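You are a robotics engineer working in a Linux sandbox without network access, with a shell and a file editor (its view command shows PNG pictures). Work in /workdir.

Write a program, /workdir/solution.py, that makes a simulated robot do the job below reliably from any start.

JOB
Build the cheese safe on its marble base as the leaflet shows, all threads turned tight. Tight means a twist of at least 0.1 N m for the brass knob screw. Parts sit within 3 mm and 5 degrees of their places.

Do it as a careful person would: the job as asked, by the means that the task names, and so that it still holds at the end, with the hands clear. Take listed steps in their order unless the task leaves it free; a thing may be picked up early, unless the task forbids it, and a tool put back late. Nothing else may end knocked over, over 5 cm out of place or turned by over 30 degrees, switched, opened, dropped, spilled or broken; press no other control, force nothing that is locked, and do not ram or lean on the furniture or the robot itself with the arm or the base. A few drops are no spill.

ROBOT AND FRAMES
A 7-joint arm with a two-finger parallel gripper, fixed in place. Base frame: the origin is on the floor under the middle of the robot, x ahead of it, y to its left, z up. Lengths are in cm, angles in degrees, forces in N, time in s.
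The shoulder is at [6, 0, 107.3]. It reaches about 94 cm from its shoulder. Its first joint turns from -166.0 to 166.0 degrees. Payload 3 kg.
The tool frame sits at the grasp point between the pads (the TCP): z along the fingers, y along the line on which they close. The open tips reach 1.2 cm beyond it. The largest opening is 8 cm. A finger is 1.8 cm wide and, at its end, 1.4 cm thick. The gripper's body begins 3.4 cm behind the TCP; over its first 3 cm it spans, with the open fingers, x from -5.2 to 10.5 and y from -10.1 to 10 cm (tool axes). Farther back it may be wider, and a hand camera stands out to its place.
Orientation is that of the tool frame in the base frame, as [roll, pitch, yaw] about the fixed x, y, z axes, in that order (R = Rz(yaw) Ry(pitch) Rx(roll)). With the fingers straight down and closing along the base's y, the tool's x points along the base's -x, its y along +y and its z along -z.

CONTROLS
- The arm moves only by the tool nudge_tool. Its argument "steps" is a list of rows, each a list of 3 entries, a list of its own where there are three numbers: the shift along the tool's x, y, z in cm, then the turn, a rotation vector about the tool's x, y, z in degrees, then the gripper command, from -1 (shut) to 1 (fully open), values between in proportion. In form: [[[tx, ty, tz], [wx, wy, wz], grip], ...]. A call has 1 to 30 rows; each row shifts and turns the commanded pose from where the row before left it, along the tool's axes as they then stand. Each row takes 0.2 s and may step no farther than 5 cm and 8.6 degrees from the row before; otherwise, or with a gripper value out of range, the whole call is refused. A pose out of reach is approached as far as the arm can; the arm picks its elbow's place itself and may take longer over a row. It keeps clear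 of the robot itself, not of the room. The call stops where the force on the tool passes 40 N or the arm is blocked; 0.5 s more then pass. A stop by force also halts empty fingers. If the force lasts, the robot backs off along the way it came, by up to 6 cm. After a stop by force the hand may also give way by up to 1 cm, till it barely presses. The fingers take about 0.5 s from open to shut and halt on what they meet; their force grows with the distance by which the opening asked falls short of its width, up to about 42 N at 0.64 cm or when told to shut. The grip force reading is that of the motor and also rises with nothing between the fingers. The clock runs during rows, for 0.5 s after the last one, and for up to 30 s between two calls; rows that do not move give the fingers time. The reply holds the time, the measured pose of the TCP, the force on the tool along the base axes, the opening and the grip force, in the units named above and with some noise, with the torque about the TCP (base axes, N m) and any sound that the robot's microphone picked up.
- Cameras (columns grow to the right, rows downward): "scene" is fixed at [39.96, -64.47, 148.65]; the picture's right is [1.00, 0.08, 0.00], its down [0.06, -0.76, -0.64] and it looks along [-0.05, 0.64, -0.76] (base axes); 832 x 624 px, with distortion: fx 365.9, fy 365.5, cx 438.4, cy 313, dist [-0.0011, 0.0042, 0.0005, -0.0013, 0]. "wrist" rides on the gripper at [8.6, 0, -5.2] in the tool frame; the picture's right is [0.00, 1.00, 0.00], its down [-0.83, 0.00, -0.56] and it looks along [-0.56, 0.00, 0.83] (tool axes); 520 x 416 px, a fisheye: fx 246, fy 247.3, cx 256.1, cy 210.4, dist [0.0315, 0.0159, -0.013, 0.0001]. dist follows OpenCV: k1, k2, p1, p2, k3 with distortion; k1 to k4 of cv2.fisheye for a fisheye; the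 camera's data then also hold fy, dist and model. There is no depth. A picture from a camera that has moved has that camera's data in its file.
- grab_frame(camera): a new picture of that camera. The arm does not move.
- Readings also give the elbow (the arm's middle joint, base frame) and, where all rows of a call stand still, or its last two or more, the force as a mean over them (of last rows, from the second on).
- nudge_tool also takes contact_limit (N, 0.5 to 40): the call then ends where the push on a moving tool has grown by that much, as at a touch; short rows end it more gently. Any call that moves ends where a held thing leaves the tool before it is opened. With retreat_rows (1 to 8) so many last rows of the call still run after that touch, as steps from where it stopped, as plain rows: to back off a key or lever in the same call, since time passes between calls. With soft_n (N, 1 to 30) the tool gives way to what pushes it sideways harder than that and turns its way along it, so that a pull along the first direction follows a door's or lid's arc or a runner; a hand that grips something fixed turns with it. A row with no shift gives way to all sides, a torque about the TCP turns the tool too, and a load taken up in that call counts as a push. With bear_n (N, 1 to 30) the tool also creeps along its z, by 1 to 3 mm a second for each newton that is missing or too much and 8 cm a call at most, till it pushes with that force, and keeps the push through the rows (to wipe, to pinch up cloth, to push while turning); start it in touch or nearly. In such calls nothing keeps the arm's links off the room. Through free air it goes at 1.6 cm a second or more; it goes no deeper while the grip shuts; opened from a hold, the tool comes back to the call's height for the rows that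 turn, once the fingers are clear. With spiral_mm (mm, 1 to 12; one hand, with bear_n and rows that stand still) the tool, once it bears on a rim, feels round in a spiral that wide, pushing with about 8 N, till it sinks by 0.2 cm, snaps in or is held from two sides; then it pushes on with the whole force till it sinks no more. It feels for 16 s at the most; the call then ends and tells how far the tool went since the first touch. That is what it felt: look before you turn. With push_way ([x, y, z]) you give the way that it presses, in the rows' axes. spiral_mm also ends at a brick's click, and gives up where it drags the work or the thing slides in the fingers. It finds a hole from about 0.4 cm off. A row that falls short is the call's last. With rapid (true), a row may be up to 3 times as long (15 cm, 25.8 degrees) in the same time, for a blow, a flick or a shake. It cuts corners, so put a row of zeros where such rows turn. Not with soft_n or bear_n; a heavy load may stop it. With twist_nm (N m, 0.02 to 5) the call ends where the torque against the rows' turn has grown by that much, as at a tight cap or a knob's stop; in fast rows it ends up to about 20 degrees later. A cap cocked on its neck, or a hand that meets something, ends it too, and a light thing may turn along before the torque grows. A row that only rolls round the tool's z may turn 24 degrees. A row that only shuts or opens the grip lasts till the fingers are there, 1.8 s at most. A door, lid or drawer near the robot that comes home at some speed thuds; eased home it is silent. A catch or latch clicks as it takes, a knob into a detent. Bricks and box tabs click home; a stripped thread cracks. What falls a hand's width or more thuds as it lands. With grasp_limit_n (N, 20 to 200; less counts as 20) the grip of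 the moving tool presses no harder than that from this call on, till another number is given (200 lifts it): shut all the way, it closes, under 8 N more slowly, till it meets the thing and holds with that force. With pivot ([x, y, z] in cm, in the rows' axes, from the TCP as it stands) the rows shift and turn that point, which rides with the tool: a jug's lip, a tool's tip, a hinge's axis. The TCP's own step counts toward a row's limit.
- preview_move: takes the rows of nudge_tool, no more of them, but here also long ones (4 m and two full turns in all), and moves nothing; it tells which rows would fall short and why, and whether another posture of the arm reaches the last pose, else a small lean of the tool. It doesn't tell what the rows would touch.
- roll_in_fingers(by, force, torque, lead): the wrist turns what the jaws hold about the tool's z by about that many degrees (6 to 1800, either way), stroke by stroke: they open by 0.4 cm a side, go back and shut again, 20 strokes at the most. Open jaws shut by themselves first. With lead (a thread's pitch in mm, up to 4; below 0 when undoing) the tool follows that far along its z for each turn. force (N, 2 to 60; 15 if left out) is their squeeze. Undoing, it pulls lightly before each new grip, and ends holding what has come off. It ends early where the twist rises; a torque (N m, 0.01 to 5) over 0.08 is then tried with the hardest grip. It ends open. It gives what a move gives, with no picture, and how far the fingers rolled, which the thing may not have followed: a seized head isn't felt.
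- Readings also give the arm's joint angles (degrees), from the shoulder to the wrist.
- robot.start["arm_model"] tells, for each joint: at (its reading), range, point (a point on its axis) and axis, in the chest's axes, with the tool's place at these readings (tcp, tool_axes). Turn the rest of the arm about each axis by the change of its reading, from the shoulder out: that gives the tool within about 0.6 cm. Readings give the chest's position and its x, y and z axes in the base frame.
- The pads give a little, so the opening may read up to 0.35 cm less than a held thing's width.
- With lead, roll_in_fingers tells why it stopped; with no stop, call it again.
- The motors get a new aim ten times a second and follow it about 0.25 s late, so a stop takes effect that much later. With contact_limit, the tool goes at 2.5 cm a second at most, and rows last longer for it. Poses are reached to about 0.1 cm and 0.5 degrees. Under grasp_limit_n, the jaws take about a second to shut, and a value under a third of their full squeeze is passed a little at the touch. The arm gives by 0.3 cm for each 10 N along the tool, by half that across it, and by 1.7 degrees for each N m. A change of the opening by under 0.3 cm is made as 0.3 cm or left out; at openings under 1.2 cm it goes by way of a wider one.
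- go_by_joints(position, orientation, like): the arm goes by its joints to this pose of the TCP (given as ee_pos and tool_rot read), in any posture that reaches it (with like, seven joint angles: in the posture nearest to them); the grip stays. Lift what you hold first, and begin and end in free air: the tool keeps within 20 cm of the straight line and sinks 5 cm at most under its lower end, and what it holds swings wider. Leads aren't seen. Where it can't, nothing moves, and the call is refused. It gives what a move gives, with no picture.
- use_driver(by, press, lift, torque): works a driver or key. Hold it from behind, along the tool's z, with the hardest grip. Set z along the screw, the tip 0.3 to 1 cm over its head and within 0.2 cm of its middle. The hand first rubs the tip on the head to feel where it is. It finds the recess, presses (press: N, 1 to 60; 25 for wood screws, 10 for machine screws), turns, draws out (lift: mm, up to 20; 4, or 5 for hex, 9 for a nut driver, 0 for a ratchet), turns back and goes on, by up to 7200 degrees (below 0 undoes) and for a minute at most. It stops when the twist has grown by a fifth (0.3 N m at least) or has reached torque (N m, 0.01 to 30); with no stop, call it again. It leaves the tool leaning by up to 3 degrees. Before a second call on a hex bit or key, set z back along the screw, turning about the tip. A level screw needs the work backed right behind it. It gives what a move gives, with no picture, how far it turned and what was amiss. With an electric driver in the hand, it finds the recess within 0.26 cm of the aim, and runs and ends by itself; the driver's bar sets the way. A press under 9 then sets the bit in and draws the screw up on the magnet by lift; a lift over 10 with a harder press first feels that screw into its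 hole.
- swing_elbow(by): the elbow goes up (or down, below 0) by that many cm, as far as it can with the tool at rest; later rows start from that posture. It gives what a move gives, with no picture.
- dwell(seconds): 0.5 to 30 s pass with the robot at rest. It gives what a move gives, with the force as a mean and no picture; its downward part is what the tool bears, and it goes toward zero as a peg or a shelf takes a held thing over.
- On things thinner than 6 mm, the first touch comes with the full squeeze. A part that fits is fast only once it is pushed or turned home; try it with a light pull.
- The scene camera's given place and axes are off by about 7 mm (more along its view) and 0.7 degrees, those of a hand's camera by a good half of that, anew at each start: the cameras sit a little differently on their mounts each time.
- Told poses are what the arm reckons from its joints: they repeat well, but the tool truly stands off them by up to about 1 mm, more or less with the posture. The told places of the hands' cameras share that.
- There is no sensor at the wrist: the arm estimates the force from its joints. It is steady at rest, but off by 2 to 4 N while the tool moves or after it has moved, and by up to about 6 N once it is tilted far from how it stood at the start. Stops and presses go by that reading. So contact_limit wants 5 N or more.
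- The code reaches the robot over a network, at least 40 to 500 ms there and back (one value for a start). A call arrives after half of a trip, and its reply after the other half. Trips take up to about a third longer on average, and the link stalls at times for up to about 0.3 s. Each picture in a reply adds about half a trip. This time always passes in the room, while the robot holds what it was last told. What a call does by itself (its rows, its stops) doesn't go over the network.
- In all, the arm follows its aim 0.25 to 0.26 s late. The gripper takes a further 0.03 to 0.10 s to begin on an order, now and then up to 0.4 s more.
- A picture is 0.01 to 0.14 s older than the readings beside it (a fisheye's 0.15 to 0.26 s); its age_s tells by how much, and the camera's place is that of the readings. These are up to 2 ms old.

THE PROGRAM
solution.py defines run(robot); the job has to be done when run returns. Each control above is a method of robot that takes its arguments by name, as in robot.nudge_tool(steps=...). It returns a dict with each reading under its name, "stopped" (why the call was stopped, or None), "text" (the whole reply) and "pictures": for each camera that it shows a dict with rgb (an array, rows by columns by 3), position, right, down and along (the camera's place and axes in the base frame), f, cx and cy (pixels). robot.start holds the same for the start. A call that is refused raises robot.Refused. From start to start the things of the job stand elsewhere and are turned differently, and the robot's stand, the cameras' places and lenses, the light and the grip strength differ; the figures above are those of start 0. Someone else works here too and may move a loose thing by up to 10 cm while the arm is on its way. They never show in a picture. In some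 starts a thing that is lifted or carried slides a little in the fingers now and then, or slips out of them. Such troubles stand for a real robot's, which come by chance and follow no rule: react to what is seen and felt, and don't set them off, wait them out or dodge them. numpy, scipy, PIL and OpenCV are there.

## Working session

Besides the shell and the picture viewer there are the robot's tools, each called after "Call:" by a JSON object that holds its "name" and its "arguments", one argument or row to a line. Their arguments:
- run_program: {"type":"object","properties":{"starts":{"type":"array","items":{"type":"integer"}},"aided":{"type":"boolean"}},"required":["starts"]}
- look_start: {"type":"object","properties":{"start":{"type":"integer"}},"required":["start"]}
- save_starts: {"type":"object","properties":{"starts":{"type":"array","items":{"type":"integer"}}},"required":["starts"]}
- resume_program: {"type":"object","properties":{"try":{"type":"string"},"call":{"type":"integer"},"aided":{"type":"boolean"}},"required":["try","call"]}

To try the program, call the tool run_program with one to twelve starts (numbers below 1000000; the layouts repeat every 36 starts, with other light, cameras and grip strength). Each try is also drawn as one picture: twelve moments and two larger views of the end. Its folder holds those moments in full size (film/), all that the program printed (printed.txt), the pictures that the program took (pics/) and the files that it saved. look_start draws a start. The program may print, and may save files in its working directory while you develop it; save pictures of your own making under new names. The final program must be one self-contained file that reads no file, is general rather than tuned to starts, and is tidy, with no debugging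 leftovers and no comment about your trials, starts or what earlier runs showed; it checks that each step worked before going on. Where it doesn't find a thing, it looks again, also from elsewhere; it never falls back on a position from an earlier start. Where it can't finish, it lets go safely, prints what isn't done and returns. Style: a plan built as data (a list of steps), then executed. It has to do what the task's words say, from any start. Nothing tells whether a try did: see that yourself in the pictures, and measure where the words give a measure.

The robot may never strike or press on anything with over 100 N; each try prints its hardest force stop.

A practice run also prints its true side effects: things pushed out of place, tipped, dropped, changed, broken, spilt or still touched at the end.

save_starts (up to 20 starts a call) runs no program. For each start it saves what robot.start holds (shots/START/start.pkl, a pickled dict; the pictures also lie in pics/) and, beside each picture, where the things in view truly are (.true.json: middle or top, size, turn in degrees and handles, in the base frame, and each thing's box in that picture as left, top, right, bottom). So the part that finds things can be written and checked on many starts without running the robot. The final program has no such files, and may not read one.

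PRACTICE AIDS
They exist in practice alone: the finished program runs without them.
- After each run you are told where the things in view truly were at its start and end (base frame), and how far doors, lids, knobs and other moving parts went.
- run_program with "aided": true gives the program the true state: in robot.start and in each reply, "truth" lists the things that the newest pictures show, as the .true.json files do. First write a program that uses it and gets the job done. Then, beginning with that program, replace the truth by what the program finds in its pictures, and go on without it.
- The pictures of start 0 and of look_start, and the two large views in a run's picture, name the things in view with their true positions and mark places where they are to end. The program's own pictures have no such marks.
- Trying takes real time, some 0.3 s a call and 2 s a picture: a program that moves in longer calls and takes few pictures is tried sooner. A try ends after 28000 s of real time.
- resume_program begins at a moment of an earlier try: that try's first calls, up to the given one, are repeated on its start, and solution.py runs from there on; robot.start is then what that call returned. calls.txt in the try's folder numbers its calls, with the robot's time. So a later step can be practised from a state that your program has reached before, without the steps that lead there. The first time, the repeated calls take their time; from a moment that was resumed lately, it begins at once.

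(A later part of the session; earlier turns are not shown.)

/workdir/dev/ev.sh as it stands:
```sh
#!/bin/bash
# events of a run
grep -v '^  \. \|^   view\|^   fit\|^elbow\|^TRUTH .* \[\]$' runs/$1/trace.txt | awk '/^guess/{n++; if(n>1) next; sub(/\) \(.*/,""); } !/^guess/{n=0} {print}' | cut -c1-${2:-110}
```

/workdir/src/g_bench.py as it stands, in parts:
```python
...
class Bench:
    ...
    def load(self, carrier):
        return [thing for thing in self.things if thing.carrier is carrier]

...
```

```bash
cd /workdir; dev/ev.sh 066_start63 130 | awk '/put on the roof/{f=1} f' | head -90
```

```text
STEP put on the roof call 286 cpu 49
grasp roof yaw 40.0 tilt 0.0 (0.99, 0.0, 0.0) [0.   0.   2.55] to base 0.0
width roof 4.3
down roof [0. 0. 0.] 0 2.79
down roof [0. 0. 0.] 0 2.72
down roof [0.  0.1 0. ] 0 0.0
STEP put on the knob call 320 cpu 51
grasp knob yaw 50.0 tilt 10.0 (1.0, 10.0, 0.0) [0.  0.  1.6] to base 0.0
MOVED knob [26.5 25.9 75. ] -> [22.2 33.9 75. ] calls 323 324
grasp knob yaw 50.0 tilt 10.0 (1.0, 10.0, 0.0) [0.  0.  1.6] to base 0.0
find again knob
find knob [(1.59, array([22.25, 33.9 , 74.02]))]
grasp knob yaw 20.0 tilt 15.0 (0.61, 15.0, 0.0) [0.  0.  1.6] to base 0.0
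width knob 3.29
find again base
find base [(1.53, array([38.08, 36.26, 74.02]))]
TROUBLE put on the knob the base is not under the knob
SNAP put on the knob#17 call 362
find again base
find base [(1.55, array([38.08, 36.23, 74.02]))]
down knob [0. 0. 0.] -0.0 0.34
down knob [0. 0. 0.] -0.0 0.41
stuck knob [0.05 0.13 0.  ] [ 0.14  0.07 -0.26]
spiral [0.19 0.08 0.  ] 0.32
down knob [0.19 0.08 0.  ] -0.0 0.32
down knob [-0.05 -0.13  0.  ] -0.0 0.44
stuck knob [ 0.13 -0.05  0.  ] [ 0.12 -0.03 -0.06]
spiral [-0.05 -0.03  0.  ] 0.41
down knob [-0.05 -0.03  0.  ] -0.0 0.42
stuck knob [-0.13  0.05  0.  ] [-0.07  0.03 -0.1 ]
spiral [ 0.02 -0.04  0.  ] 0.36
down knob [ 0.02 -0.04  0.  ] -0.0 0.36
down knob [0.18 0.08 0.  ] -0.0 0.44
down knob [-0.18 -0.08  0.  ] -0.0 0.45
stuck knob [ 0.08 -0.18  0.  ] [ 0.06 -0.23  0.04]
spiral [0.06 0.01 0.  ] 0.37
down knob [0.06 0.01 0.  ] -0.0 0.37
stuck knob [-0.08  0.18  0.  ] [ 0.06  0.13 -0.11]
spiral [0.08 0.03 0.  ] 0.37
down knob [0.08 0.03 0.  ] -0.0 0.37
stuck knob [0.1  0.26 0.  ] [ 0.17  0.16 -0.13]
spiral [0.18 0.09 0.  ] 0.37
down knob [0.18 0.09 0.  ] -0.0 0.39
stuck knob [-0.1  -0.26  0.  ] [-0.02 -0.25  0.02]
spiral [0.18 0.02 0.  ] 0.38
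down knob [0.18 0.02 0.  ] -0.0 0.39
stuck knob [ 0.26 -0.1   0.  ] [ 0.31 -0.02 -0.08]
spiral [0.18 0.04 0.  ] 0.4
down knob [0.18 0.04 0.  ] -0.0 0.42
stuck knob [-0.26  0.1   0.  ] [-0.28  0.03  0.04]
spiral [0.11 0.01 0.  ] 0.36
down knob [0.11 0.01 0.  ] -0.0 0.38
TROUBLE put on the knob the knob does not go in
down knob [0. 0. 0.] 0.0 0.15
guess knob (0.65, 0.82) 300 [22.96 70.12 75.07] 0.24 (0.81, 0.35, 0.31, 0.81, 0.82, 0.81
TRUTH knob [([22.9, 70.1, 75.0], -175.0, 0)]
SNAP put on the knob#18 call 474
find again base
find base [(1.6, array([38.15, 36.24, 74.02]))]
find again base
find base [(1.59, array([38.17, 36.26, 74.02]))]
find again base
find base [(1.6, array([38.16, 36.24, 74.02]))]
find again base
find base [(1.59, array([38.16, 36.22, 74.02]))]
find again base
find base [(1.57, array([38.15, 36.24, 74.02]))]
find again base
find base [(1.58, array([38.16, 36.26, 74.02]))]
find again base
find base [(1.61, array([38.16, 36.26, 74.02]))]
find again base
find base [(1.57, array([38.15, 36.25, 74.02]))]
find again base
find base [(1.57, array([38.16, 36.23, 74.02]))]
find again base
find base [(1.59, array([38.16, 36.25, 74.02]))]
find again base
find base [(1.58, array([38.17, 36.26, 74.02]))]
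find again base
find base [(1.58, array([38.15, 36.24, 74.02]))]
find again base
find base [(1.61, array([38.17, 36.25, 74.02]))]
find again base
find base [(1.59, array([38.15, 36.25, 74.02]))]
find again base
find base [(1.58, array([38.14, 36.22, 74.02]))]
find again base
find base [(1.59, array([38.15, 36.24, 74.02]))]
find again base
```

```bash
cd /workdir; ls runs/066_start63 runs/066_start63/film; grep -n -A70 'STEP put on the roof' runs/066_start63/trace.txt | cut -c1-200; ls runs/066_start63/../ | head -0
```

```text
runs/066_start63:
calls.txt
film
film.png
pics
printed.txt
rec.pkl
solution.py
trace.txt

runs/066_start63/film:
00_0s.png
01_44s.png
02_123s.png
03_181s.png
04_257s.png
05_407s.png
06_567s.png
07_873s.png
08_1021s.png
09_1197s.png
10_1480s.png
11_1722s.png
487:STEP put on the roof call 286 cpu 49
488-  . 287 665.6 [42.92, 41.25, 93.55] [179.9, 0.1, -42.8] [-0.21, -1.24, -0.3]  7.94 
489-  . 288 669.5 [38.08, 36.17, 98.72] [-179.6, -0.2, -86.2] [-0.07, -0.9, 1.27]  7.94 
490-   view 80 call 289
491-   fit 126  base [80] q0.83 n914 [ 0.03  0.04 -0.02  0.    0.   -0.  ] | [38.11 36.18 74.  ] 46.83 T [ 0.01 -0.02 -0.02] 180 tilt 0
492-grasp roof yaw 40.0 tilt 0.0 (0.99, 0.0, 0.0) [0.   0.   2.55] to base 0.0
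493-  . 290 671.1 [38.08, 36.17, 98.72] [-179.6, -0.2, -86.2] [-0.08, -0.82, 1.32]  7.94 
494-  . 291 675.2 [29.31, 66.32, 98.63] [-179.6, 0.0, -112.2] [-1.01, -0.57, 0.32]  7.94 
495-   view 81 call 292
496-   fit 127  roof [81] q1.00 n176 [-0.01  0.   -0.04  0.    0.   -0.  ] | [29.36 66.29 73.98] 27.93 T [-0.04 -0.01 -0.02] -90 tilt 0
497-  . 293 683.7 [29.37, 66.3, 81.07] [-179.6, 0.0, -112.2] [-0.23, -0.64, 0.53]  7.94 
498-   view 82 call 294
499-   fit 128  roof [82] q0.99 n157 [ 0.01  0.05 -0.03  0.    0.    0.03] | [29.37 66.34 73.99] 27.97 T [-0.03  0.04 -0.01] -90 tilt 0
500-  . 295 685.5 [29.37, 66.3, 81.07] [-179.6, 0.0, -112.2] [-0.21, -0.69, 0.57]  6.33 
501-  . 296 686.9 [29.37, 66.3, 81.07] [-179.6, 0.0, -112.2] [-0.22, -0.71, 0.55]  6.33 
502-  . 297 690.0 [29.39, 66.34, 76.58] [-179.6, 0.0, -112.2] [0.24, -0.13, 0.07]  6.33 
503-  . 298 691.4 [29.38, 66.35, 76.59] [-179.6, 0.0, -112.2] [0.42, -0.14, 0.11]  4.3 
504-width roof 4.3
505-  . 299 698.3 [38.01, 36.49, 96.6] [-179.8, 0.0, -93.5] [-0.8, -1.4, -2.4]  4.3 
506-  . 300 699.7 [38.08, 36.2, 96.62] [-179.8, 0.0, -93.0] [-0.56, -0.86, -2.27]  4.3 
507-   view 83 call 301
508-   fit 129 held roof [83] q0.92 n133 [-0.04  0.06  0.01  0.2   0.27  0.19] | [38.04 36.23 94.06] 47.21 T [-0.05  0.03  0.06] -90 tilt 0
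509-  . 302 701.6 [38.11, 36.17, 96.28] [-179.3, -0.2, -93.5] [-0.39, -0.85, -1.56]  4.3 
510-  . 303 704.2 [38.15, 36.1, 93.29] [-179.4, -0.2, -93.5] [-0.61, -0.04, -0.84]  4.3 
511-   view 84 call 304
512-   fit 130 held roof [84] q0.92 n133 [ 0.   -0.    0.   -0.01  0.02 -0.03] | [38.14 36.12 90.73] 46.68 T [0.03 0.03 0.03] -90 tilt 0
513-  . 305 705.7 [38.13, 36.09, 93.13] [-179.3, -0.2, -93.5] [-1.09, -0.01, -0.9]  4.3 
514-  . 306 708.3 [38.16, 36.09, 92.18] [-179.3, -0.2, -93.5] [-0.94, -0.59, -0.81]  4.3 
515-  . 307 709.7 [38.13, 36.1, 91.57] [-179.3, -0.2, -93.5] [-0.5, -0.9, -1.8]  4.3 stopped in row 4: the force on the tool changed by as much as was asked; the commanded pos
516-down roof [0. 0. 0.] 0 2.79
517-  . 308 711.8 [38.17, 36.08, 93.16] [-179.3, -0.2, -93.5] [0.16, -1.14, -0.68]  4.3 
518-   view 85 call 309
519-   fit 131 held roof [85] q0.89 n132 [ 0.02  0.    0.05  0.76 -0.42 -1.71] | [38.18 36.1  90.65] 44.98 T [-0.04 -0.01  0.05] -90 tilt 1
520-  . 310 713.5 [38.19, 36.21, 92.93] [179.9, -1.0, -91.4] [-0.6, -1.09, -1.18]  4.3 
521-  . 311 716.1 [38.17, 36.17, 92.03] [179.9, -1.0, -91.4] [-0.66, -1.04, -2.02]  4.3 
522-  . 312 717.4 [38.11, 36.2, 91.45] [179.9, -1.0, -91.4] [-0.8, -1.3, -2.1]  4.27 stopped in row 3: the force on the tool changed by as much as was asked; the commanded pos
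523-down roof [0. 0. 0.] 0 2.72
524-  . 313 719.5 [38.2, 36.2, 93.17] [179.9, -1.0, -91.4] [0.4, -1.16, -2.63]  4.27 
525-   view 86 call 314
526-   fit 132 held roof [86] q0.93 n130 [-0.01 -0.    0.04  0.05  0.02 -0.79] | [38.16 36.19 90.7 ] 46.27 T [-0.03  0.09  0.  ] -90 tilt 0
527-  . 315 721.0 [38.08, 36.22, 92.91] [179.9, -1.0, -90.9] [0.51, -0.53, -2.47]  4.27 
528-  . 316 723.6 [38.12, 36.21, 92.02] [179.9, -1.0, -90.9] [0.27, -0.98, -1.45]  4.27 
529-  . 317 726.5 [38.19, 36.25, 88.69] [180.0, -1.0, -90.9] [0.3, -1.3, -1.2]  4.27 stopped in row 11: the force on the tool changed by as much as was asked; the commanded po
530-down roof [0.  0.1 0. ] 0 0.0
531-  . 318 727.9 [38.19, 36.25, 88.69] [180.0, -1.0, -90.9] [0.46, -1.2, -0.87]  6.37 
532-  . 319 731.6 [38.15, 36.24, 94.63] [180.0, -1.0, -90.9] [-0.51, -0.65, 0.48]  6.37 
533-   view 87 call 320
534-   fit 133  roof [87] q0.95 n137 [ 0.02  0.04 -0.02  0.    0.    0.  ] | [38.13 36.21 86.2 ] 46.83 T [0.03 0.01 0.  ] -90 tilt 0
535-STEP put on the knob call 320 cpu 51
536-grasp knob yaw 50.0 tilt 10.0 (1.0, 10.0, 0.0) [0.  0.  1.6] to base 0.0
537-  . 321 733.3 [38.15, 36.24, 94.63] [180.0, -1.0, -90.9] [-0.51, -0.79, 0.53]  6.96 
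538-  . 322 737.2 [26.09, 25.32, 98.68] [-179.9, 9.9, -129.8] [-0.32, -0.59, 0.67]  6.96 
539-   view 88 call 323
540-   fit 134  knob [88] q0.75 n100 [-0.    0.01 -0.    0.    0.    0.  ] | [26.57 25.88 74.02] 0.0 T [ 0.07 -0.02  0.02] -128 tilt 0
541-MOVED knob [26.5 25.9 75. ] -> [22.2 33.9 75. ] calls 323 324
542-  . 324 746.2 [26.07, 25.32, 80.05] [-179.9, 9.9, -129.8] [-1.07, -1.78, 0.0]  6.96 
543-   view 89 call 325
544-   fit 135  knob [89] q0.24 n92 [1.5  1.6  0.01 0.   0.   4.5 ] | [28.08 27.48 74.03] 4.5 T [ 5.88 -6.42  0.03] -128 tilt 0
545-grasp knob yaw 50.0 tilt 10.0 (1.0, 10.0, 0.0) [0.  0.  1.6] to base 0.0
546-  . 326 747.9 [26.07, 25.32, 80.05] [-179.9, 9.9, -129.8] [-1.12, -1.76, -0.03]  6.96 
547-  . 327 751.5 [26.13, 25.26, 98.71] [-179.9, 9.9, -129.8] [-0.6, -1.05, -0.01]  6.96 
548-   view 90 call 328
549-   fit 136  knob [90] q0.33 n100 [ 0.18 -1.53 -0.    0.    0.    1.5 ] | [26.75 24.35 74.02] 1.5 T [ 4.55 -9.55  0.02] -130 tilt 0
550-find again knob
551-  . 329 755.1 [17.67, 27.14, 105.96] [-179.7, -8.0, -128.5] [-0.45, -1.87, 1.02]  6.96 
552-   view 91 call 330
553-  . 331 758.6 [32.17, 32.89, 105.96] [-179.8, -8.1, -148.6] [-1.94, -1.23, 1.39]  6.96 
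554-   view 92 call 332
555-  . 333 762.1 [29.87, 17.49, 105.89] [-179.9, -7.7, -128.5] [-0.39, -1.81, 0.75]  6.96 
556-elbow 7.26
557-  . 334 763.5 [29.93, 17.34, 105.89] [-179.9, -7.8, -128.5] [1.7, -2.8, -0.4]  6.96 
```

```bash
cd /workdir; cat dev/drops.py; cat dev/lib.py; cat dev/dbg.py
```

```text
exec(open('/workdir/dev/lib.py').read())
NAMES={'marble base':'base','beech spacer sleeve':'sleeve','round cheese shelf':'shelf','grooved post':'post','gauze panel':'panel','green safe roof':'roof','white china knob':'knob','brass knob screw':'screw','post holder':'stand','panel holder':'rack','screwdriver holder':'block','cross screwdriver':'driver'}
def cases(run):
    R=Run(run); st=R.rec['steps']; out={}
    for i,s in enumerate(st):
        if not s['name'].startswith('look'): continue
        k=s['name'][5:]; end=st[i+1]['call'] if i+1<len(st) else 1e9
        idx=[j for j,v in enumerate(R.rec['views']) if s['call']<v['call']<=end]
        loose=[t for t in s['things'] if t[0]==k and t[2] is None]
        if not idx or not loose or k not in R.rec['portrait']: continue
        held=[Pose(*t[1]) for t in s['things'] if t[0]==k and t[2] not in(None,-1)]
        T=[t for j in idx for t in R.rec['views'][j]['truth'] if NAMES.get(t['name'])==k]
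        if k in('post','panel'):
            car=[Pose(*s['things'][t[2]][1])@Pose(*t[1]) for t in s['things'] if t[0]==k and t[2] is not None]
            T=[t for t in T if min(norm(np.array(t['centre'][:2])-c.p[:2]) for c in car)>1.5 or t['tilt']>20 and k=='post']
        out[k]=dict(step=s,idx=idx,truth=T[0] if T else None,fell=Pose(*loose[0][1]),portrait=R.rec['portrait'][k])
    return R,out
RUNS=[d.split('/')[-1] for d in sorted(glob.glob('/workdir/runs/027*'))]
def crop(R,c,half=None,size=260):
    p=np.array(c['truth']['centre']); V=[R.view(j) for j in c['idx']]
    v=max(V,key=lambda v:v.shows(p[None])[0]*100-norm(v.camera.p-p)); uv=v.project(p); w=2*half*246/norm(v.camera.p-p)
    return overlay(v,[],size,box=(uv[0]-w/2,uv[1]-w/2,w))
import glob,pickle,sys
dbg=dbg_guess=dbg_truth=dbg_fit=dbg_reply=dbg_step=lambda *a:None
for _f in sorted(glob.glob('/workdir/src/*.py')): exec(compile(open(_f).read(),_f,'exec'))
def tool_of(o): return Pose(o['ee_pos'],Rotation.from_euler('xyz',o['tool_rot'],degrees=True).as_matrix())
def save(name,ims,cols=None):
    cols=cols or len(ims); H=max(i.shape[0] for i in ims);W=max(i.shape[1] for i in ims)
    ims=[cv2.copyMakeBorder(np.clip(i,0,255).astype(np.uint8),0,H-i.shape[0],0,W-i.shape[1],0) for i in ims]
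    while len(ims)%cols: ims.append(ims[0]*0)
    cv2.imwrite('/workdir/view/'+name+'.png',np.vstack([np.hstack(ims[i:i+cols]) for i in range(0,len(ims),cols)])[:,:,::-1])
def overlay(v,items,size=500,pad=15,box=None):
    S=[v.sight(s,p) for s,p in items]; uv=np.vstack([s[1] for s in S]+[np.zeros((0,2))])
    if box is None:
        if len(uv)==0: box=(0,0,520)
        else:
            lo,hi=uv.min(0)-pad,uv.max(0)+pad; w=(hi-lo).max(); c=(lo+hi)/2; box=(c[0]-w/2,c[1]-w/2,w)
    k=size/box[2]; M=np.array([[k,0,-box[0]*k],[0,k,-box[1]*k]])
    im=np.clip(cv2.warpAffine(v.image,M,(size,size),flags=cv2.INTER_CUBIC),0,255).astype(np.uint8).copy()
    for _,u,n,c in S:
        if len(u)==0: continue
        d,st=v.match(u,n,c,1.5)
        for p,dd,s in zip(u,d,st):
            q=(M@np.r_[p,1]*16).astype(int); cv2.circle(im,tuple(int(a) for a in q),22,(0,255,255) if abs(dd)<.8 and s>2.5 else (255,0,0),-1,cv2.LINE_AA,4)
    return im
def rect(v,pose,half,res,step=None):
    g=np.arange(-half,half+1e-9,res); P=pose(g[None,:,None]*X-g[:,None,None]*Y)
    im=np.clip(v.sample(v.project(P),v.image),0,255).astype(np.uint8).copy(); n=len(g)
    if step:
        for a in np.arange(-np.floor(half/step)*step,half,step):
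            i=int(round((a+half)/res)); ov=im.copy(); cv2.line(ov,(i,0),(i,n),(255,0,0),1); cv2.line(ov,(0,i),(n,i),(255,0,0),1); w=.25 if abs(a)>1e-6 else .6; im=cv2.addWeighted(im,1-w,ov,w,0)
    return im
np.set_printoptions(suppress=True,precision=3,linewidth=150)
def S(p,s=1,sy=None): return Pose(p,np.diag([s,s if sy is None else sy,1]))
def views_of(run):
    out=[]; p=pickle.load(open('/workdir/shots/0/start.pkl','rb'))['pictures']['wrist']
    for tag,im,tp,tR,w,mp,mR in pickle.load(open(glob.glob(f'/workdir/runs/{run}*/views.pkl')[0],'rb')):
        v=View(dict(p,rgb=im),Pose(tp,tR),w,Pose(mp,mR)); v.tag=tag; out.append(v)
    return out
def label(im,t):
    im=np.clip(im,0,255).astype(np.uint8).copy(); cv2.putText(im,str(t),(4,14),0,.5,(255,0,0),1,cv2.LINE_AA); return im
class Run:
    def __init__(s,name):
        s.dir=glob.glob(f'/workdir/runs/{name}')[0]; s.rec=pickle.load(open(s.dir+'/rec.pkl','rb')); s.pics=sorted(glob.glob(s.dir+'/pics/*_wrist.png'),key=lambda f:int(f.split('/')[-1].split('_')[0]))
    def shape(s,k):
        sh=Shape(); r,sh.walls,sh.solids=s.rec['shapes'][k]; sh.rows=r.astype(float); return sh
    def view(s,i,mount=None):
        m=s.rec['views'][i]; im=cv2.imread(s.pics[len(s.pics)-len(s.rec['views'])+i])[:,:,::-1]
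        v=View(dict(rgb=im,f=m['f'][0],fy=m['f'][1],cx=m['c'][0],cy=m['c'][1],dist=m['dist'][::-1][1:]),Pose(*m['tool']),m['width'],mount or Pose(*s.rec['steps'][-1]['mount'])); v.truth=m['truth']; v.index=i; return v
    def fit(s,n):
        kind,tag,views,k,p0,R0,p1,R1,q=s.rec['fits'][n]; V=[]
        for i,cp,cR,bl in views:
            v=s.view(i); v.camera=Pose(cp,cR); v.blockers=[(s.shape(kk),Pose(p,R)) for kk,p,R in bl]; V.append(v)
        return V,s.shape(k),Pose(p0,R0),Pose(p1,R1)
    def show(s,n,size=450,**k):
        V,sh,_,p=s.fit(n); return label(overlay(V[0],[(sh,p)],size,**k),f"{s.dir[14:]} fit{n} q{s.rec['fits'][n][-1]:.2f}")
class FakeArm:
    pose=aim=Pose([40,30,100],DOWN); width=opening=8.0
def table_of(R,st):
    if isinstance(st['table'][2],tuple): return Pose(*st['table'][2])
    import json,os
    f='/workdir/dev/tables.pkl'; T=pickle.load(open(f,'rb')) if os.path.exists(f) else {}; s=int(R.dir.split('start')[-1])%36
    if s not in T:
        R=Run(sorted(d for d in glob.glob(f'/workdir/runs/02[5-9]_start{s}') if len(glob.glob(d+'/pics/*_wrist.png'))>25)[0].split('/')[-1]); arm=FakeArm(); arm.mount=Pose(*st['mount']); b=Bench(arm); b.table_z,b.table_tint=st['table'][:2]
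        b.find_table(b.chart([R.view(i) for i in range(13)])); T[s]=(b.table.p,b.table.R); pickle.dump(T,open(f,'wb'))
    return Pose(*T[s])
def world(run,name):
    """A Hands object with the world model of a run at a step"""
    R=Run(run); st=[s for s in R.rec['steps'] if s['name'].startswith(name)][-1]; arm=FakeArm(); arm.mount=Pose(*st['mount']); b=Bench(arm); b.table_z,b.table_tint=st['table'][:2]; b.table=table_of(R,st)
    b.things=[Thing(k,Pose(*p)) for k,p,_ in st['things']]
    for t,(_,_,c) in zip(b.things,st['things']): t.carrier=None if c is None else arm if c<0 else b.things[c]
    for t,(l,f,c,h) in zip(b.things,st.get('extra',[])):
        t.lost,t.fallen=l,f; t.home=h and Seat(b.things[h[0]],Pose(*h[1]),h[2],h[3])
        if c: t.colours=np.zeros(np.prod(BINS),np.float32); t.colours[c[0]]=c[1]
    return R,b,Hands(b)
def explain(h,tool,opening,others):
    gaps={}
    for t in h.bench.standing():
        c=clearance(tool,opening,t.pose(t.shape.cloud))
        if c<2: gaps[t.kind]=round(min(c,gaps.get(t.kind,9)),2)
    return 'reach %.2f room %.2f roll %.0f tip %.2f'%(spare_reach(tool),h.bench.table_gap(tool(BODY_CLOUD)),spare_roll(tool),h.tip_gap([tool],opening,others)),{k:float(v) for k,v in gaps.items()}
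def guess_world(run,i):
    """The world model, part and views of a recorded call of guesses()"""
    R=Run(run); st=R.rec['guesses'][i]; arm=FakeArm(); arm.mount=Pose(*st['mount']); b=Bench(arm); b.table_z,b.table_tint=st['table'][:2]; b.table=Pose(*st['table'][2])
    b.things=[Thing(k,Pose(*p)) for k,p,_ in st['things']]
    for t,(_,_,c) in zip(b.things,st['things']): t.carrier=None if c is None else arm if c<0 else b.things[c]
    for t,(l,f,c,h) in zip(b.things,st['extra']):
        t.lost,t.fallen=l,f; t.home=h and Seat(b.things[h[0]],Pose(*h[1]),h[2],h[3])
        if c: t.colours=np.zeros(np.prod(BINS),np.float32); t.colours[c[0]]=c[1]
    V=[R.view(j,arm.mount) for j in st['views']]; part=b.things[st['part']]
    for v,e in zip(V,st.get('earlier',[])):
        if e is not None:
            v.earlier=R.view(e,arm.mount); b.memory[part]=[]; v.earlier.image[render(v.earlier,[(part.shape,part.home.pose())],.4)[1]==0]=np.nan
    return R,b,part,V,st
def crop_at(v,p,half,size=260):
    p=np.array(p,float); uv=v.project(p); w=2*half*246/norm(v.camera.p-p)
    return overlay(v,[],size,box=(uv[0]-w/2,uv[1]-w/2,w))


import pickle, time, atexit
np.set_printoptions(suppress=True, precision=2, linewidth=200)
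_SKIP=('clock','ee_pos','tool_rot','wrist_force','torque','width','grasp_force','joint angles','elbow','chest position','chest axes','mean force','stopped')
_LOG=open('trace.txt','w'); _REC=dict(views=[],fits=[],steps=[],shapes={}); _N=[0]
_NAMES={'marble base':'base','beech spacer sleeve':'sleeve','round cheese shelf':'shelf','grooved post':'post','gauze panel':'panel','green safe roof':'roof','white china knob':'knob','brass knob screw':'screw','post holder':'stand','panel holder':'rack','screwdriver holder':'block','cross screwdriver':'driver'}
def dbg(*a): print(*[round(float(x),2) if isinstance(x,(float,np.floating)) else tuple(round(float(y),2) for y in x) if isinstance(x,tuple) else x for x in a],file=_LOG,flush=True)
def dbg_trouble(name,e):
    import traceback
    dbg('TROUBLE',name,e)
    if not isinstance(e,Trouble): dbg('EXCEPTION',traceback.format_exc())
def dbg_reply(o):
    _REC.setdefault('arm',[]).append((_N[0],o['ee_pos'],o['tool_rot'],o['elbow'],o['joint angles']))
    dbg('  .',_N[0],o['clock'],o['ee_pos'],o['tool_rot'],o.get('mean force',o['wrist_force']),'E%s J%s'%(o['elbow'],o['joint angles']) if 0 else '',o['width'],(o['stopped'] or '')[:90],*[l[:200] for l in o['text'].split('\n') if l.split(':')[0] not in _SKIP and not l.startswith(('joints allow','stopped in row','truth'))])
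def dbg_fit(kind,views,shape,pose,fit,tag=''):
    dbg('   fit',len(_REC['fits']),tag,kind,[v.index for v in views],'q%.2f'%fit.quality,'n%d'%fit.count,np.r_[fit.pose.p-pose.p,turn_of(fit.pose.R@pose.R.T)],'|',fit.pose.p,fit.pose.yaw,_truth(kind,fit.pose,views[-1]))
    _REC['fits'].append((kind,tag,[(v.index,v.camera.p,v.camera.R,[(_key(s),p.p,p.R) for s,p in v.blockers]) for v in views],_key(shape),pose.p,pose.R,fit.pose.p,fit.pose.R,fit.quality))
def _key(s):
    k=hash((s.rows.round(2).tobytes(),len(s.solids),len(s.walls))); _REC['shapes'].setdefault(k,(s.rows.astype(np.float32),s.walls,s.solids)); return k
def _truth(kind,pose,v):
    T=[t for t in v.truth if _NAMES.get(t['name'])==kind]
    if not T: return ''
    mid=pose([0,0,SHAPES[kind].cloud[:,2].max()/2]); t=min(T,key=lambda t:norm(t['centre']-mid))
    return f"T {mid-t['centre']} {wrap(pose.yaw-t['yaw']):.0f} tilt {t['tilt']}"
def _state(b):
    P=lambda p:None if p is None else (p.p,p.R)
    return dict(call=_N[0],mount=P(b.arm.mount),told=P(b.arm.told_mount),opening=b.arm.opening,skew=b.arm.skew,table=(b.table_z,b.table_tint,P(b.table)),
        things=[(t.kind,P(t.place),-1 if t.carrier is b.arm else b.things.index(t.carrier) if t.carrier else None) for t in b.things],
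        extra=[(t.lost,t.fallen,None if t.colours is None or not(t.lost or t.fallen or t.carrier is b.arm or t.kind in('driver','screw')) else (np.flatnonzero(t.colours>1e-6).astype(np.int32),t.colours[t.colours>1e-6]),t.home and (b.things.index(t.home.carrier),P(t.home.place),t.home.mouth,t.home.drop)) for t in b.things])
def dbg_guess(b,part,views,low,high,count,hunch):
    _REC.setdefault('guesses',[]).append(dict(_state(b),part=b.things.index(part),views=[v.index for v in views],earlier=[v.earlier and v.earlier.index for v in views],box=(np.array(low),np.array(high),count),hunch=hunch and (hunch.p,hunch.R)))
def dbg_step(job,name):
    dbg('STEP',name,'call',_N[0],'cpu %.0f'%time.process_time()); b=job.bench; P=lambda p:None if p is None else (p.p,p.R)
    _REC['steps'].append(dict(_state(b),name=name)); _STEP[0]=name; _JOB[0]=job
_STEP=[None]; _JOB=[None]
_picture=Arm.picture
def _pic(self):
    v=_picture(self); v.index=len(_REC['views']); v.truth=_LAST[0].get('truth',[])
    _REC['views'].append(dict(call=_N[0],tool=(v.tool.p,v.tool.R),width=self.width,f=v.focal,c=v.centre,dist=v.distortion,truth=v.truth)); dbg('   view',v.index,'call',_N[0]); return v
Arm.picture=_pic; _LAST=[None]
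_SEEN={}
def _watch(o):
    for t in o.get('truth',[]):
        k=_NAMES.get(t['name'],t['name'])
        if k in('post','panel'): continue
        c=np.array(t['centre']); old=_SEEN.get(k); _SEEN[k]=(c,_N[0])
        if old is not None and norm(c-old[0])>1 and abs(c[2]-old[0][2])<.3 and c[2]<(83 if k=='base' else 77): dbg('MOVED',k,old[0],'->',c,'calls',old[1],_N[0])
def dbg_truth(kind):
    dbg('TRUTH',kind,[(t['centre'],t['yaw'],t['tilt']) for t in _LAST[0].get('truth',[]) if _NAMES.get(t['name'])==kind and (kind not in('post','panel') or t['tilt']>3 or abs(t['centre'][2]-80.8)>.3 and kind=='post' or kind=='panel' and min(abs(t['centre'][2]-z) for z in (79.7,81.1))>.3)])
class _Robot:
    def __init__(s,r): s._r=r; s.start=r.start; s.Refused=r.Refused
    def __getattr__(s,n):
        def call(**k):
            if _N[0]>CAP[0]: raise SystemExit('too many calls')
            _N[0]+=1; _LAST[0]=getattr(s._r,n)(**k); _watch(_LAST[0]); return _LAST[0]
        return call
_run=run
RESUME=None; CAP=[850]; TRIES=[99]
_recover=Hands.recover
def _rec(self):
    TRIES[0]-=1
    if TRIES[0]<0: raise SystemExit('too many troubles')
    _recover(self); _REC['steps'].append(dict(_state(self.bench),name=_STEP[0]+'#%d'%len(_REC['steps']))); dbg('SNAP',_REC['steps'][-1]['name'],'call',_N[0])
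Hands.recover=_rec
def run(robot):
    robot=_Robot(robot)
    try:
        if RESUME:
            folder,name=RESUME; st=[s for s in pickle.load(open(f'/workdir/runs/{folder}/rec.pkl','rb'))['steps'] if s['name']==name][-1] if isinstance(folder,str) else folder
            _N[0]=st['call']; robot.start=dict(robot.start); robot.start['pictures']=robot.grab_frame(camera='wrist')['pictures']
            init=Job.__init__
            def restore(job,r):
                init(job,r); b=job.bench; job.arm.mount=Pose(*st['mount']); job.arm.told_mount=Pose(*st['told']); job.arm.opening=st['opening']; job.arm.skew=st.get('skew',np.zeros(2)); job.arm.aim=skewed(job.arm.aim,job.arm.skew); b.table_z,b.table_tint,b.table=*st['table'][:2],Pose(*st['table'][2])
                b.things=[Thing(k,Pose(*p)) for k,p,_ in st['things']]
                for t,(_,_,c) in zip(b.things,st['things']): t.carrier=None if c is None else job.arm if c<0 else b.things[c]
                for t,(l,f,c,h) in zip(b.things,st.get('extra',[])):
                    t.lost,t.fallen=l,f; t.home=h and Seat(b.things[h[0]],Pose(*h[1]),h[2],h[3])
                    if c: t.colours=np.zeros(np.prod(BINS),np.float32); t.colours[c[0]]=c[1]
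                if job.hands.held: job.hands.goals=job.hands.rests(job.hands.held); job.hands.first_hold=job.hands.held.place
                job.base=b.one('base'); job.views=None; job.arm.picture()
            Job.__init__=restore; del PLAN[:[p[0] for p in PLAN].index(name.split('#')[0])]
        _run(robot)
    finally:
        dbg('END cpu %.0f'%time.process_time()); pickle.dump(_REC,open('rec.pkl','wb'))
```

```bash
cd /workdir; sed -n 558,640p runs/066_start63/trace.txt | cut -c1-210; python3 - <<'E'
import pickle
r=pickle.load(open('runs/066_start63/rec.pkl','rb'))
last=None
for i,v in enumerate(r['views'][85:140],85):
    t={x['name']:(x['centre'],x['yaw'],x['tilt']) for x in v['truth'] if x['name'] in('green safe roof','marble base')}
    if t!=last: print(i,v['call'],t)
    last=t
E
```

```text
   view 93 call 335
   fit 137  knob [92, 91, 93] q0.65 n301 [-0.    0.15  0.    0.    0.    0.  ] | [22.25 33.9  74.02] 0.0 T [0.05 0.   0.02] -132 tilt 0
find knob [(1.59, array([22.25, 33.9 , 74.02]))]
  . 336 768.4 [21.76, 33.32, 98.71] [-179.8, 10.0, -129.8] [-0.05, -1.27, 1.4]  6.96 
   view 94 call 337
   fit 138  knob [94] q0.74 n100 [-0.05  0.01 -0.    0.    0.    0.  ] | [22.2  33.91 74.02] 0.0 T [0.   0.01 0.02] -132 tilt 0
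grasp knob yaw 20.0 tilt 15.0 (0.61, 15.0, 0.0) [0.  0.  1.6] to base 0.0
  . 338 770.8 [21.76, 33.32, 98.71] [-179.8, 10.0, -129.8] [-0.02, -1.43, 1.46]  6.96 
  . 339 774.5 [21.1, 33.53, 98.66] [179.9, 14.8, -159.8] [-0.19, -0.03, 0.31]  6.96 
   view 95 call 340
   fit 139  knob [95] q0.78 n100 [-0.01 -0.02 -0.    0.    0.    0.  ] | [22.2  33.9  74.02] 0.0 T [-0.   -0.    0.02] -132 tilt 0
  . 341 783.5 [21.17, 33.55, 79.86] [179.9, 14.8, -159.8] [0.25, -0.75, 1.5]  6.96 
   view 96 call 342
   fit 140  knob [96] q0.87 n92 [0.02 0.06 0.   0.   0.   0.  ] | [22.22 33.95 74.03] 0.0 T [0.02 0.05 0.03] -132 tilt 0
  . 343 785.4 [21.13, 33.56, 79.87] [-179.7, 15.2, -159.7] [-0.26, -1.14, 1.58]  4.97 
  . 344 786.8 [21.14, 33.56, 79.87] [-179.7, 15.2, -159.7] [-0.39, -1.26, 1.57]  4.97 
  . 345 789.9 [22.23, 34.0, 75.58] [-179.7, 15.1, -159.7] [-0.42, -0.71, 0.5]  4.97 
  . 346 791.3 [22.23, 34.0, 75.57] [-179.7, 15.1, -159.7] [-0.51, -0.73, 0.59]  3.29 
width knob 3.29
  . 347 797.2 [38.17, 36.28, 94.94] [-179.7, 15.1, -143.3] [-0.71, -0.88, -0.13]  3.29 
   view 97 call 348
   fit 141  base [97] q0.49 n146 [ 0.13 -0.23  0.01  0.    0.    1.91] | [38.24 35.94 74.04] 48.74 T [ 0.14 -0.26  0.01] -178 tilt 0
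find again base
  . 349 802.2 [29.28, 38.04, 105.99] [-179.8, -8.0, -131.9] [-0.32, -1.12, 0.19]  3.29 
   view 98 call 350
  . 351 806.5 [44.02, 42.95, 106.04] [-179.9, -7.8, -151.4] [-0.38, -1.3, 0.06]  3.29 
   view 99 call 352
  . 353 810.8 [40.93, 27.72, 106.01] [-179.9, -7.8, -131.6] [-0.01, -0.76, 1.07]  3.29 
elbow 4.02
  . 354 812.4 [40.93, 27.72, 105.97] [-179.8, -7.8, -131.6] [0.8, -2.2, 0.8]  3.29 
   view 100 call 355
   fit 142  base [99, 100, 98] q0.55 n444 [ 0.08  0.01  0.    0.    0.   -0.79] | [38.08 36.26 74.02] 46.03 T [-0.02  0.06 -0.  ] 179 tilt 0
   fit 143  base [99, 98, 100] q0.32 n445 [ 0.18 -0.01  0.    0.    0.   -0.5 ] | [35.93 38.24 74.02] 46.33 T [-2.17  2.04 -0.  ] 179 tilt 0
   fit 144  base [99, 100, 98] q0.37 n446 [-1.2   1.01  0.    0.    0.   -0.63] | [39.05 35.26 74.02] 46.19 T [ 0.95 -0.94 -0.  ] 179 tilt 0
find base [(1.53, array([38.08, 36.26, 74.02]))]
  . 356 818.3 [38.16, 36.32, 95.0] [-179.9, 15.0, -143.6] [-0.82, -1.87, 0.58]  3.29 
   view 101 call 357
   fit 145  base [101] q0.52 n144 [-0.24  0.06  0.01  0.    0.   -1.96] | [37.84 36.31 74.03] 44.08 T [-0.26  0.11  0.  ] 177 tilt 0
   fit 146 held knob [101] q0.86 n63 [ 0.05  0.06  0.04  0.05  0.06 -0.  ] | [38.19 36.36 93.49] 16.39 T [ 0.09  0.06 -0.01] -131 tilt 0
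  . 358 820.9 [38.06, 36.3, 94.98] [-179.9, 15.0, -143.6] [-1.01, -1.79, 0.52]  3.29 
  . 359 823.4 [38.1, 36.29, 92.27] [-179.9, 15.0, -143.6] [-0.18, -1.32, 1.8]  3.29 
   view 102 call 360
   fit 147 held knob [102] q0.81 n63 [-0.05 -0.03  0.02  0.07  0.01  0.  ] | [38.08 36.29 90.78] 16.37 T [0.08 0.09 0.08] -131 tilt 0
   fit 148  base [102] q0.43 n119 [-0.02  0.01  0.01  0.    0.    0.02] | [38.06 36.26 74.03] 46.05 T [-0.04  0.06  0.  ] 179 tilt 0
TROUBLE put on the knob the base is not under the knob
  . 361 825.2 [38.1, 36.29, 92.28] [-179.9, 15.0, -143.6] [-0.2, -1.31, 1.82]  3.29 
  . 362 827.4 [38.05, 36.27, 94.68] [-179.8, 15.1, -144.1] [0.14, -1.0, 0.32]  3.29 
SNAP put on the knob#17 call 362
  . 363 829.4 [38.07, 36.31, 94.97] [-179.8, 15.1, -144.1] [0.16, -1.15, 0.06]  3.29 
   view 103 call 364
   fit 149  base [103] q0.48 n149 [ 0.06 -0.04 -0.02  0.    0.    0.53] | [38.14 36.22 74.01] 46.56 T [ 0.04  0.02 -0.02] 180 tilt 0
find again base
  . 365 834.2 [29.34, 38.09, 105.98] [-179.9, -7.6, -131.6] [-0.56, -1.24, 1.08]  3.29 
   view 104 call 366
  . 367 838.4 [44.11, 43.08, 106.0] [-179.9, -7.7, -151.2] [-1.13, -1.32, 0.23]  3.29 
   view 105 call 368
  . 369 842.5 [41.02, 27.71, 106.0] [180.0, -7.8, -131.6] [-0.51, -1.81, 0.83]  3.29 
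   view 106 call 370
   fit 150  base [105, 104, 106] q0.57 n444 [ 0.08 -0.02  0.    0.    0.    0.05] | [38.08 36.23 74.02] 46.08 T [-0.02  0.03 -0.  ] 179 tilt 0
   fit 151  base [105, 104, 106] q0.31 n446 [ 0.19 -0.01  0.    0.    0.    0.26] | [35.94 38.24 74.02] 46.29 T [-2.16  2.04 -0.  ] 179 tilt 0
   fit 152  base [105, 106, 104] q0.39 n451 [-1.2   0.99  0.    0.    0.   -0.36] | [39.05 35.24 74.02] 45.67 T [ 0.95 -0.96 -0.  ] 179 tilt 0
find base [(1.55, array([38.08, 36.23, 74.02]))]
  . 371 848.6 [38.15, 36.26, 94.95] [-179.7, 15.1, -143.8] [1.01, -0.41, 0.49]  3.29 
   view 107 call 372
   fit 153  base [107] q0.47 n148 [ 0.17 -0.29  0.01  0.    0.    2.54] | [38.26 35.94 74.03] 48.62 T [ 0.16 -0.26  0.01] -178 tilt 0
   fit 154 held knob [107] q0.86 n63 [-0.02 -0.01  0.   -0.07  0.13 -0.  ] | [38.11 36.25 93.46] 16.15 T [0.02 0.05 0.06] -131 tilt 0
  . 373 851.0 [38.15, 36.26, 94.95] [-179.7, 15.1, -143.8] [1.08, -0.36, 0.42]  3.29 
  . 374 853.5 [38.23, 36.27, 92.18] [-179.7, 15.1, -143.8] [-0.22, -0.43, 0.63]  3.29 
   view 108 call 375
   fit 155 held knob [108] q0.76 n63 [-0.01 -0.01  0.    0.06 -0.03  0.  ] | [38.19 36.25 90.69] 16.17 T [-0.01  0.06  0.09] -131 tilt 0
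   fit 156  base [108] q0.42 n118 [-0.02  0.01 -0.    0.    0.    0.01] | [38.06 36.24 74.02] 46.1 T [-0.04  0.04 -0.01] 179 tilt 0
  . 376 855.5 [38.15, 36.33, 91.89] [-179.7, 15.1, -143.8] [0.11, -0.07, 0.79]  3.29 
  . 377 858.1 [38.2, 36.26, 91.09] [-179.7, 15.1, -143.8] [-0.21, 0.61, 0.93]  3.29 
  . 378 859.3 [38.19, 36.29, 90.85] [-179.7, 15.1, -143.8] [-0.8, -0.2, 0.8]  3.29 stopped in row 3: the force on the tool changed by as much as was asked; the commanded pos
down knob [0. 0. 0.] -0.0 0.34
  . 379 861.2 [38.19, 36.27, 92.17] [-179.7, 15.1, -143.8] [-0.63, -0.86, -0.38]  3.29 
   view 109 call 380
   fit 157 held knob [109] q0.84 n63 [ 0.09  0.08 -0.01 -0.72  0.86 -0.  ] | [38.24 36.33 90.68] 16.16 T [0.15 0.15 0.08] -130 tilt 2
   fit 158  base [109] q0.43 n119 [ 0.21 -0.45  0.01  0.    0.    3.3 ] | [38.3  35.78 74.03] 49.39 T [ 0.2  -0.42  0.  ] -178 tilt 0
  . 381 863.4 [38.01, 36.15, 91.97] [-179.7, 16.2, -143.8] [0.42, 0.5, -0.36]  3.29 
  . 382 865.9 [38.04, 36.16, 91.2] [-179.8, 16.5, -143.9] [2.03, 1.06, 1.18]  3.25 
  . 383 867.2 [38.08, 36.18, 90.92] [-179.7, 16.5, -143.9] [3.1, 2.9, -0.4]  3.25 stopped in row 3: the force on the tool changed by as much as was asked; the commanded pos
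down knob [0. 0. 0.] -0.0 0.41
85 309 {'marble base': ([38.1, 36.2, 82.1], -133.0, 0), 'green safe roof': ([38.2, 36.1, 92.0], 135.0, 1)}
86 314 {'marble base': ([38.1, 36.2, 82.1], -133.0, 0), 'green safe roof': ([38.2, 36.1, 92.1], 136.0, 0)}
87 320 {'marble base': ([38.1, 36.2, 82.1], -133.0, 0), 'green safe roof': ([38.1, 36.2, 87.6], 137.0, 0)}
97 348 {'marble base': ([38.1, 36.2, 82.1], -133.0, 0), 'green safe roof': ([38.1, 36.3, 87.9], 136.0, 2)}
114 408 {'marble base': ([38.1, 36.2, 82.1], -133.0, 0), 'green safe roof': ([38.0, 36.2, 87.9], 136.0, 2)}
119 436 {'marble base': ([38.1, 36.2, 82.1], -133.0, 0), 'green safe roof': ([38.1, 36.2, 87.9], 136.0, 2)}
```

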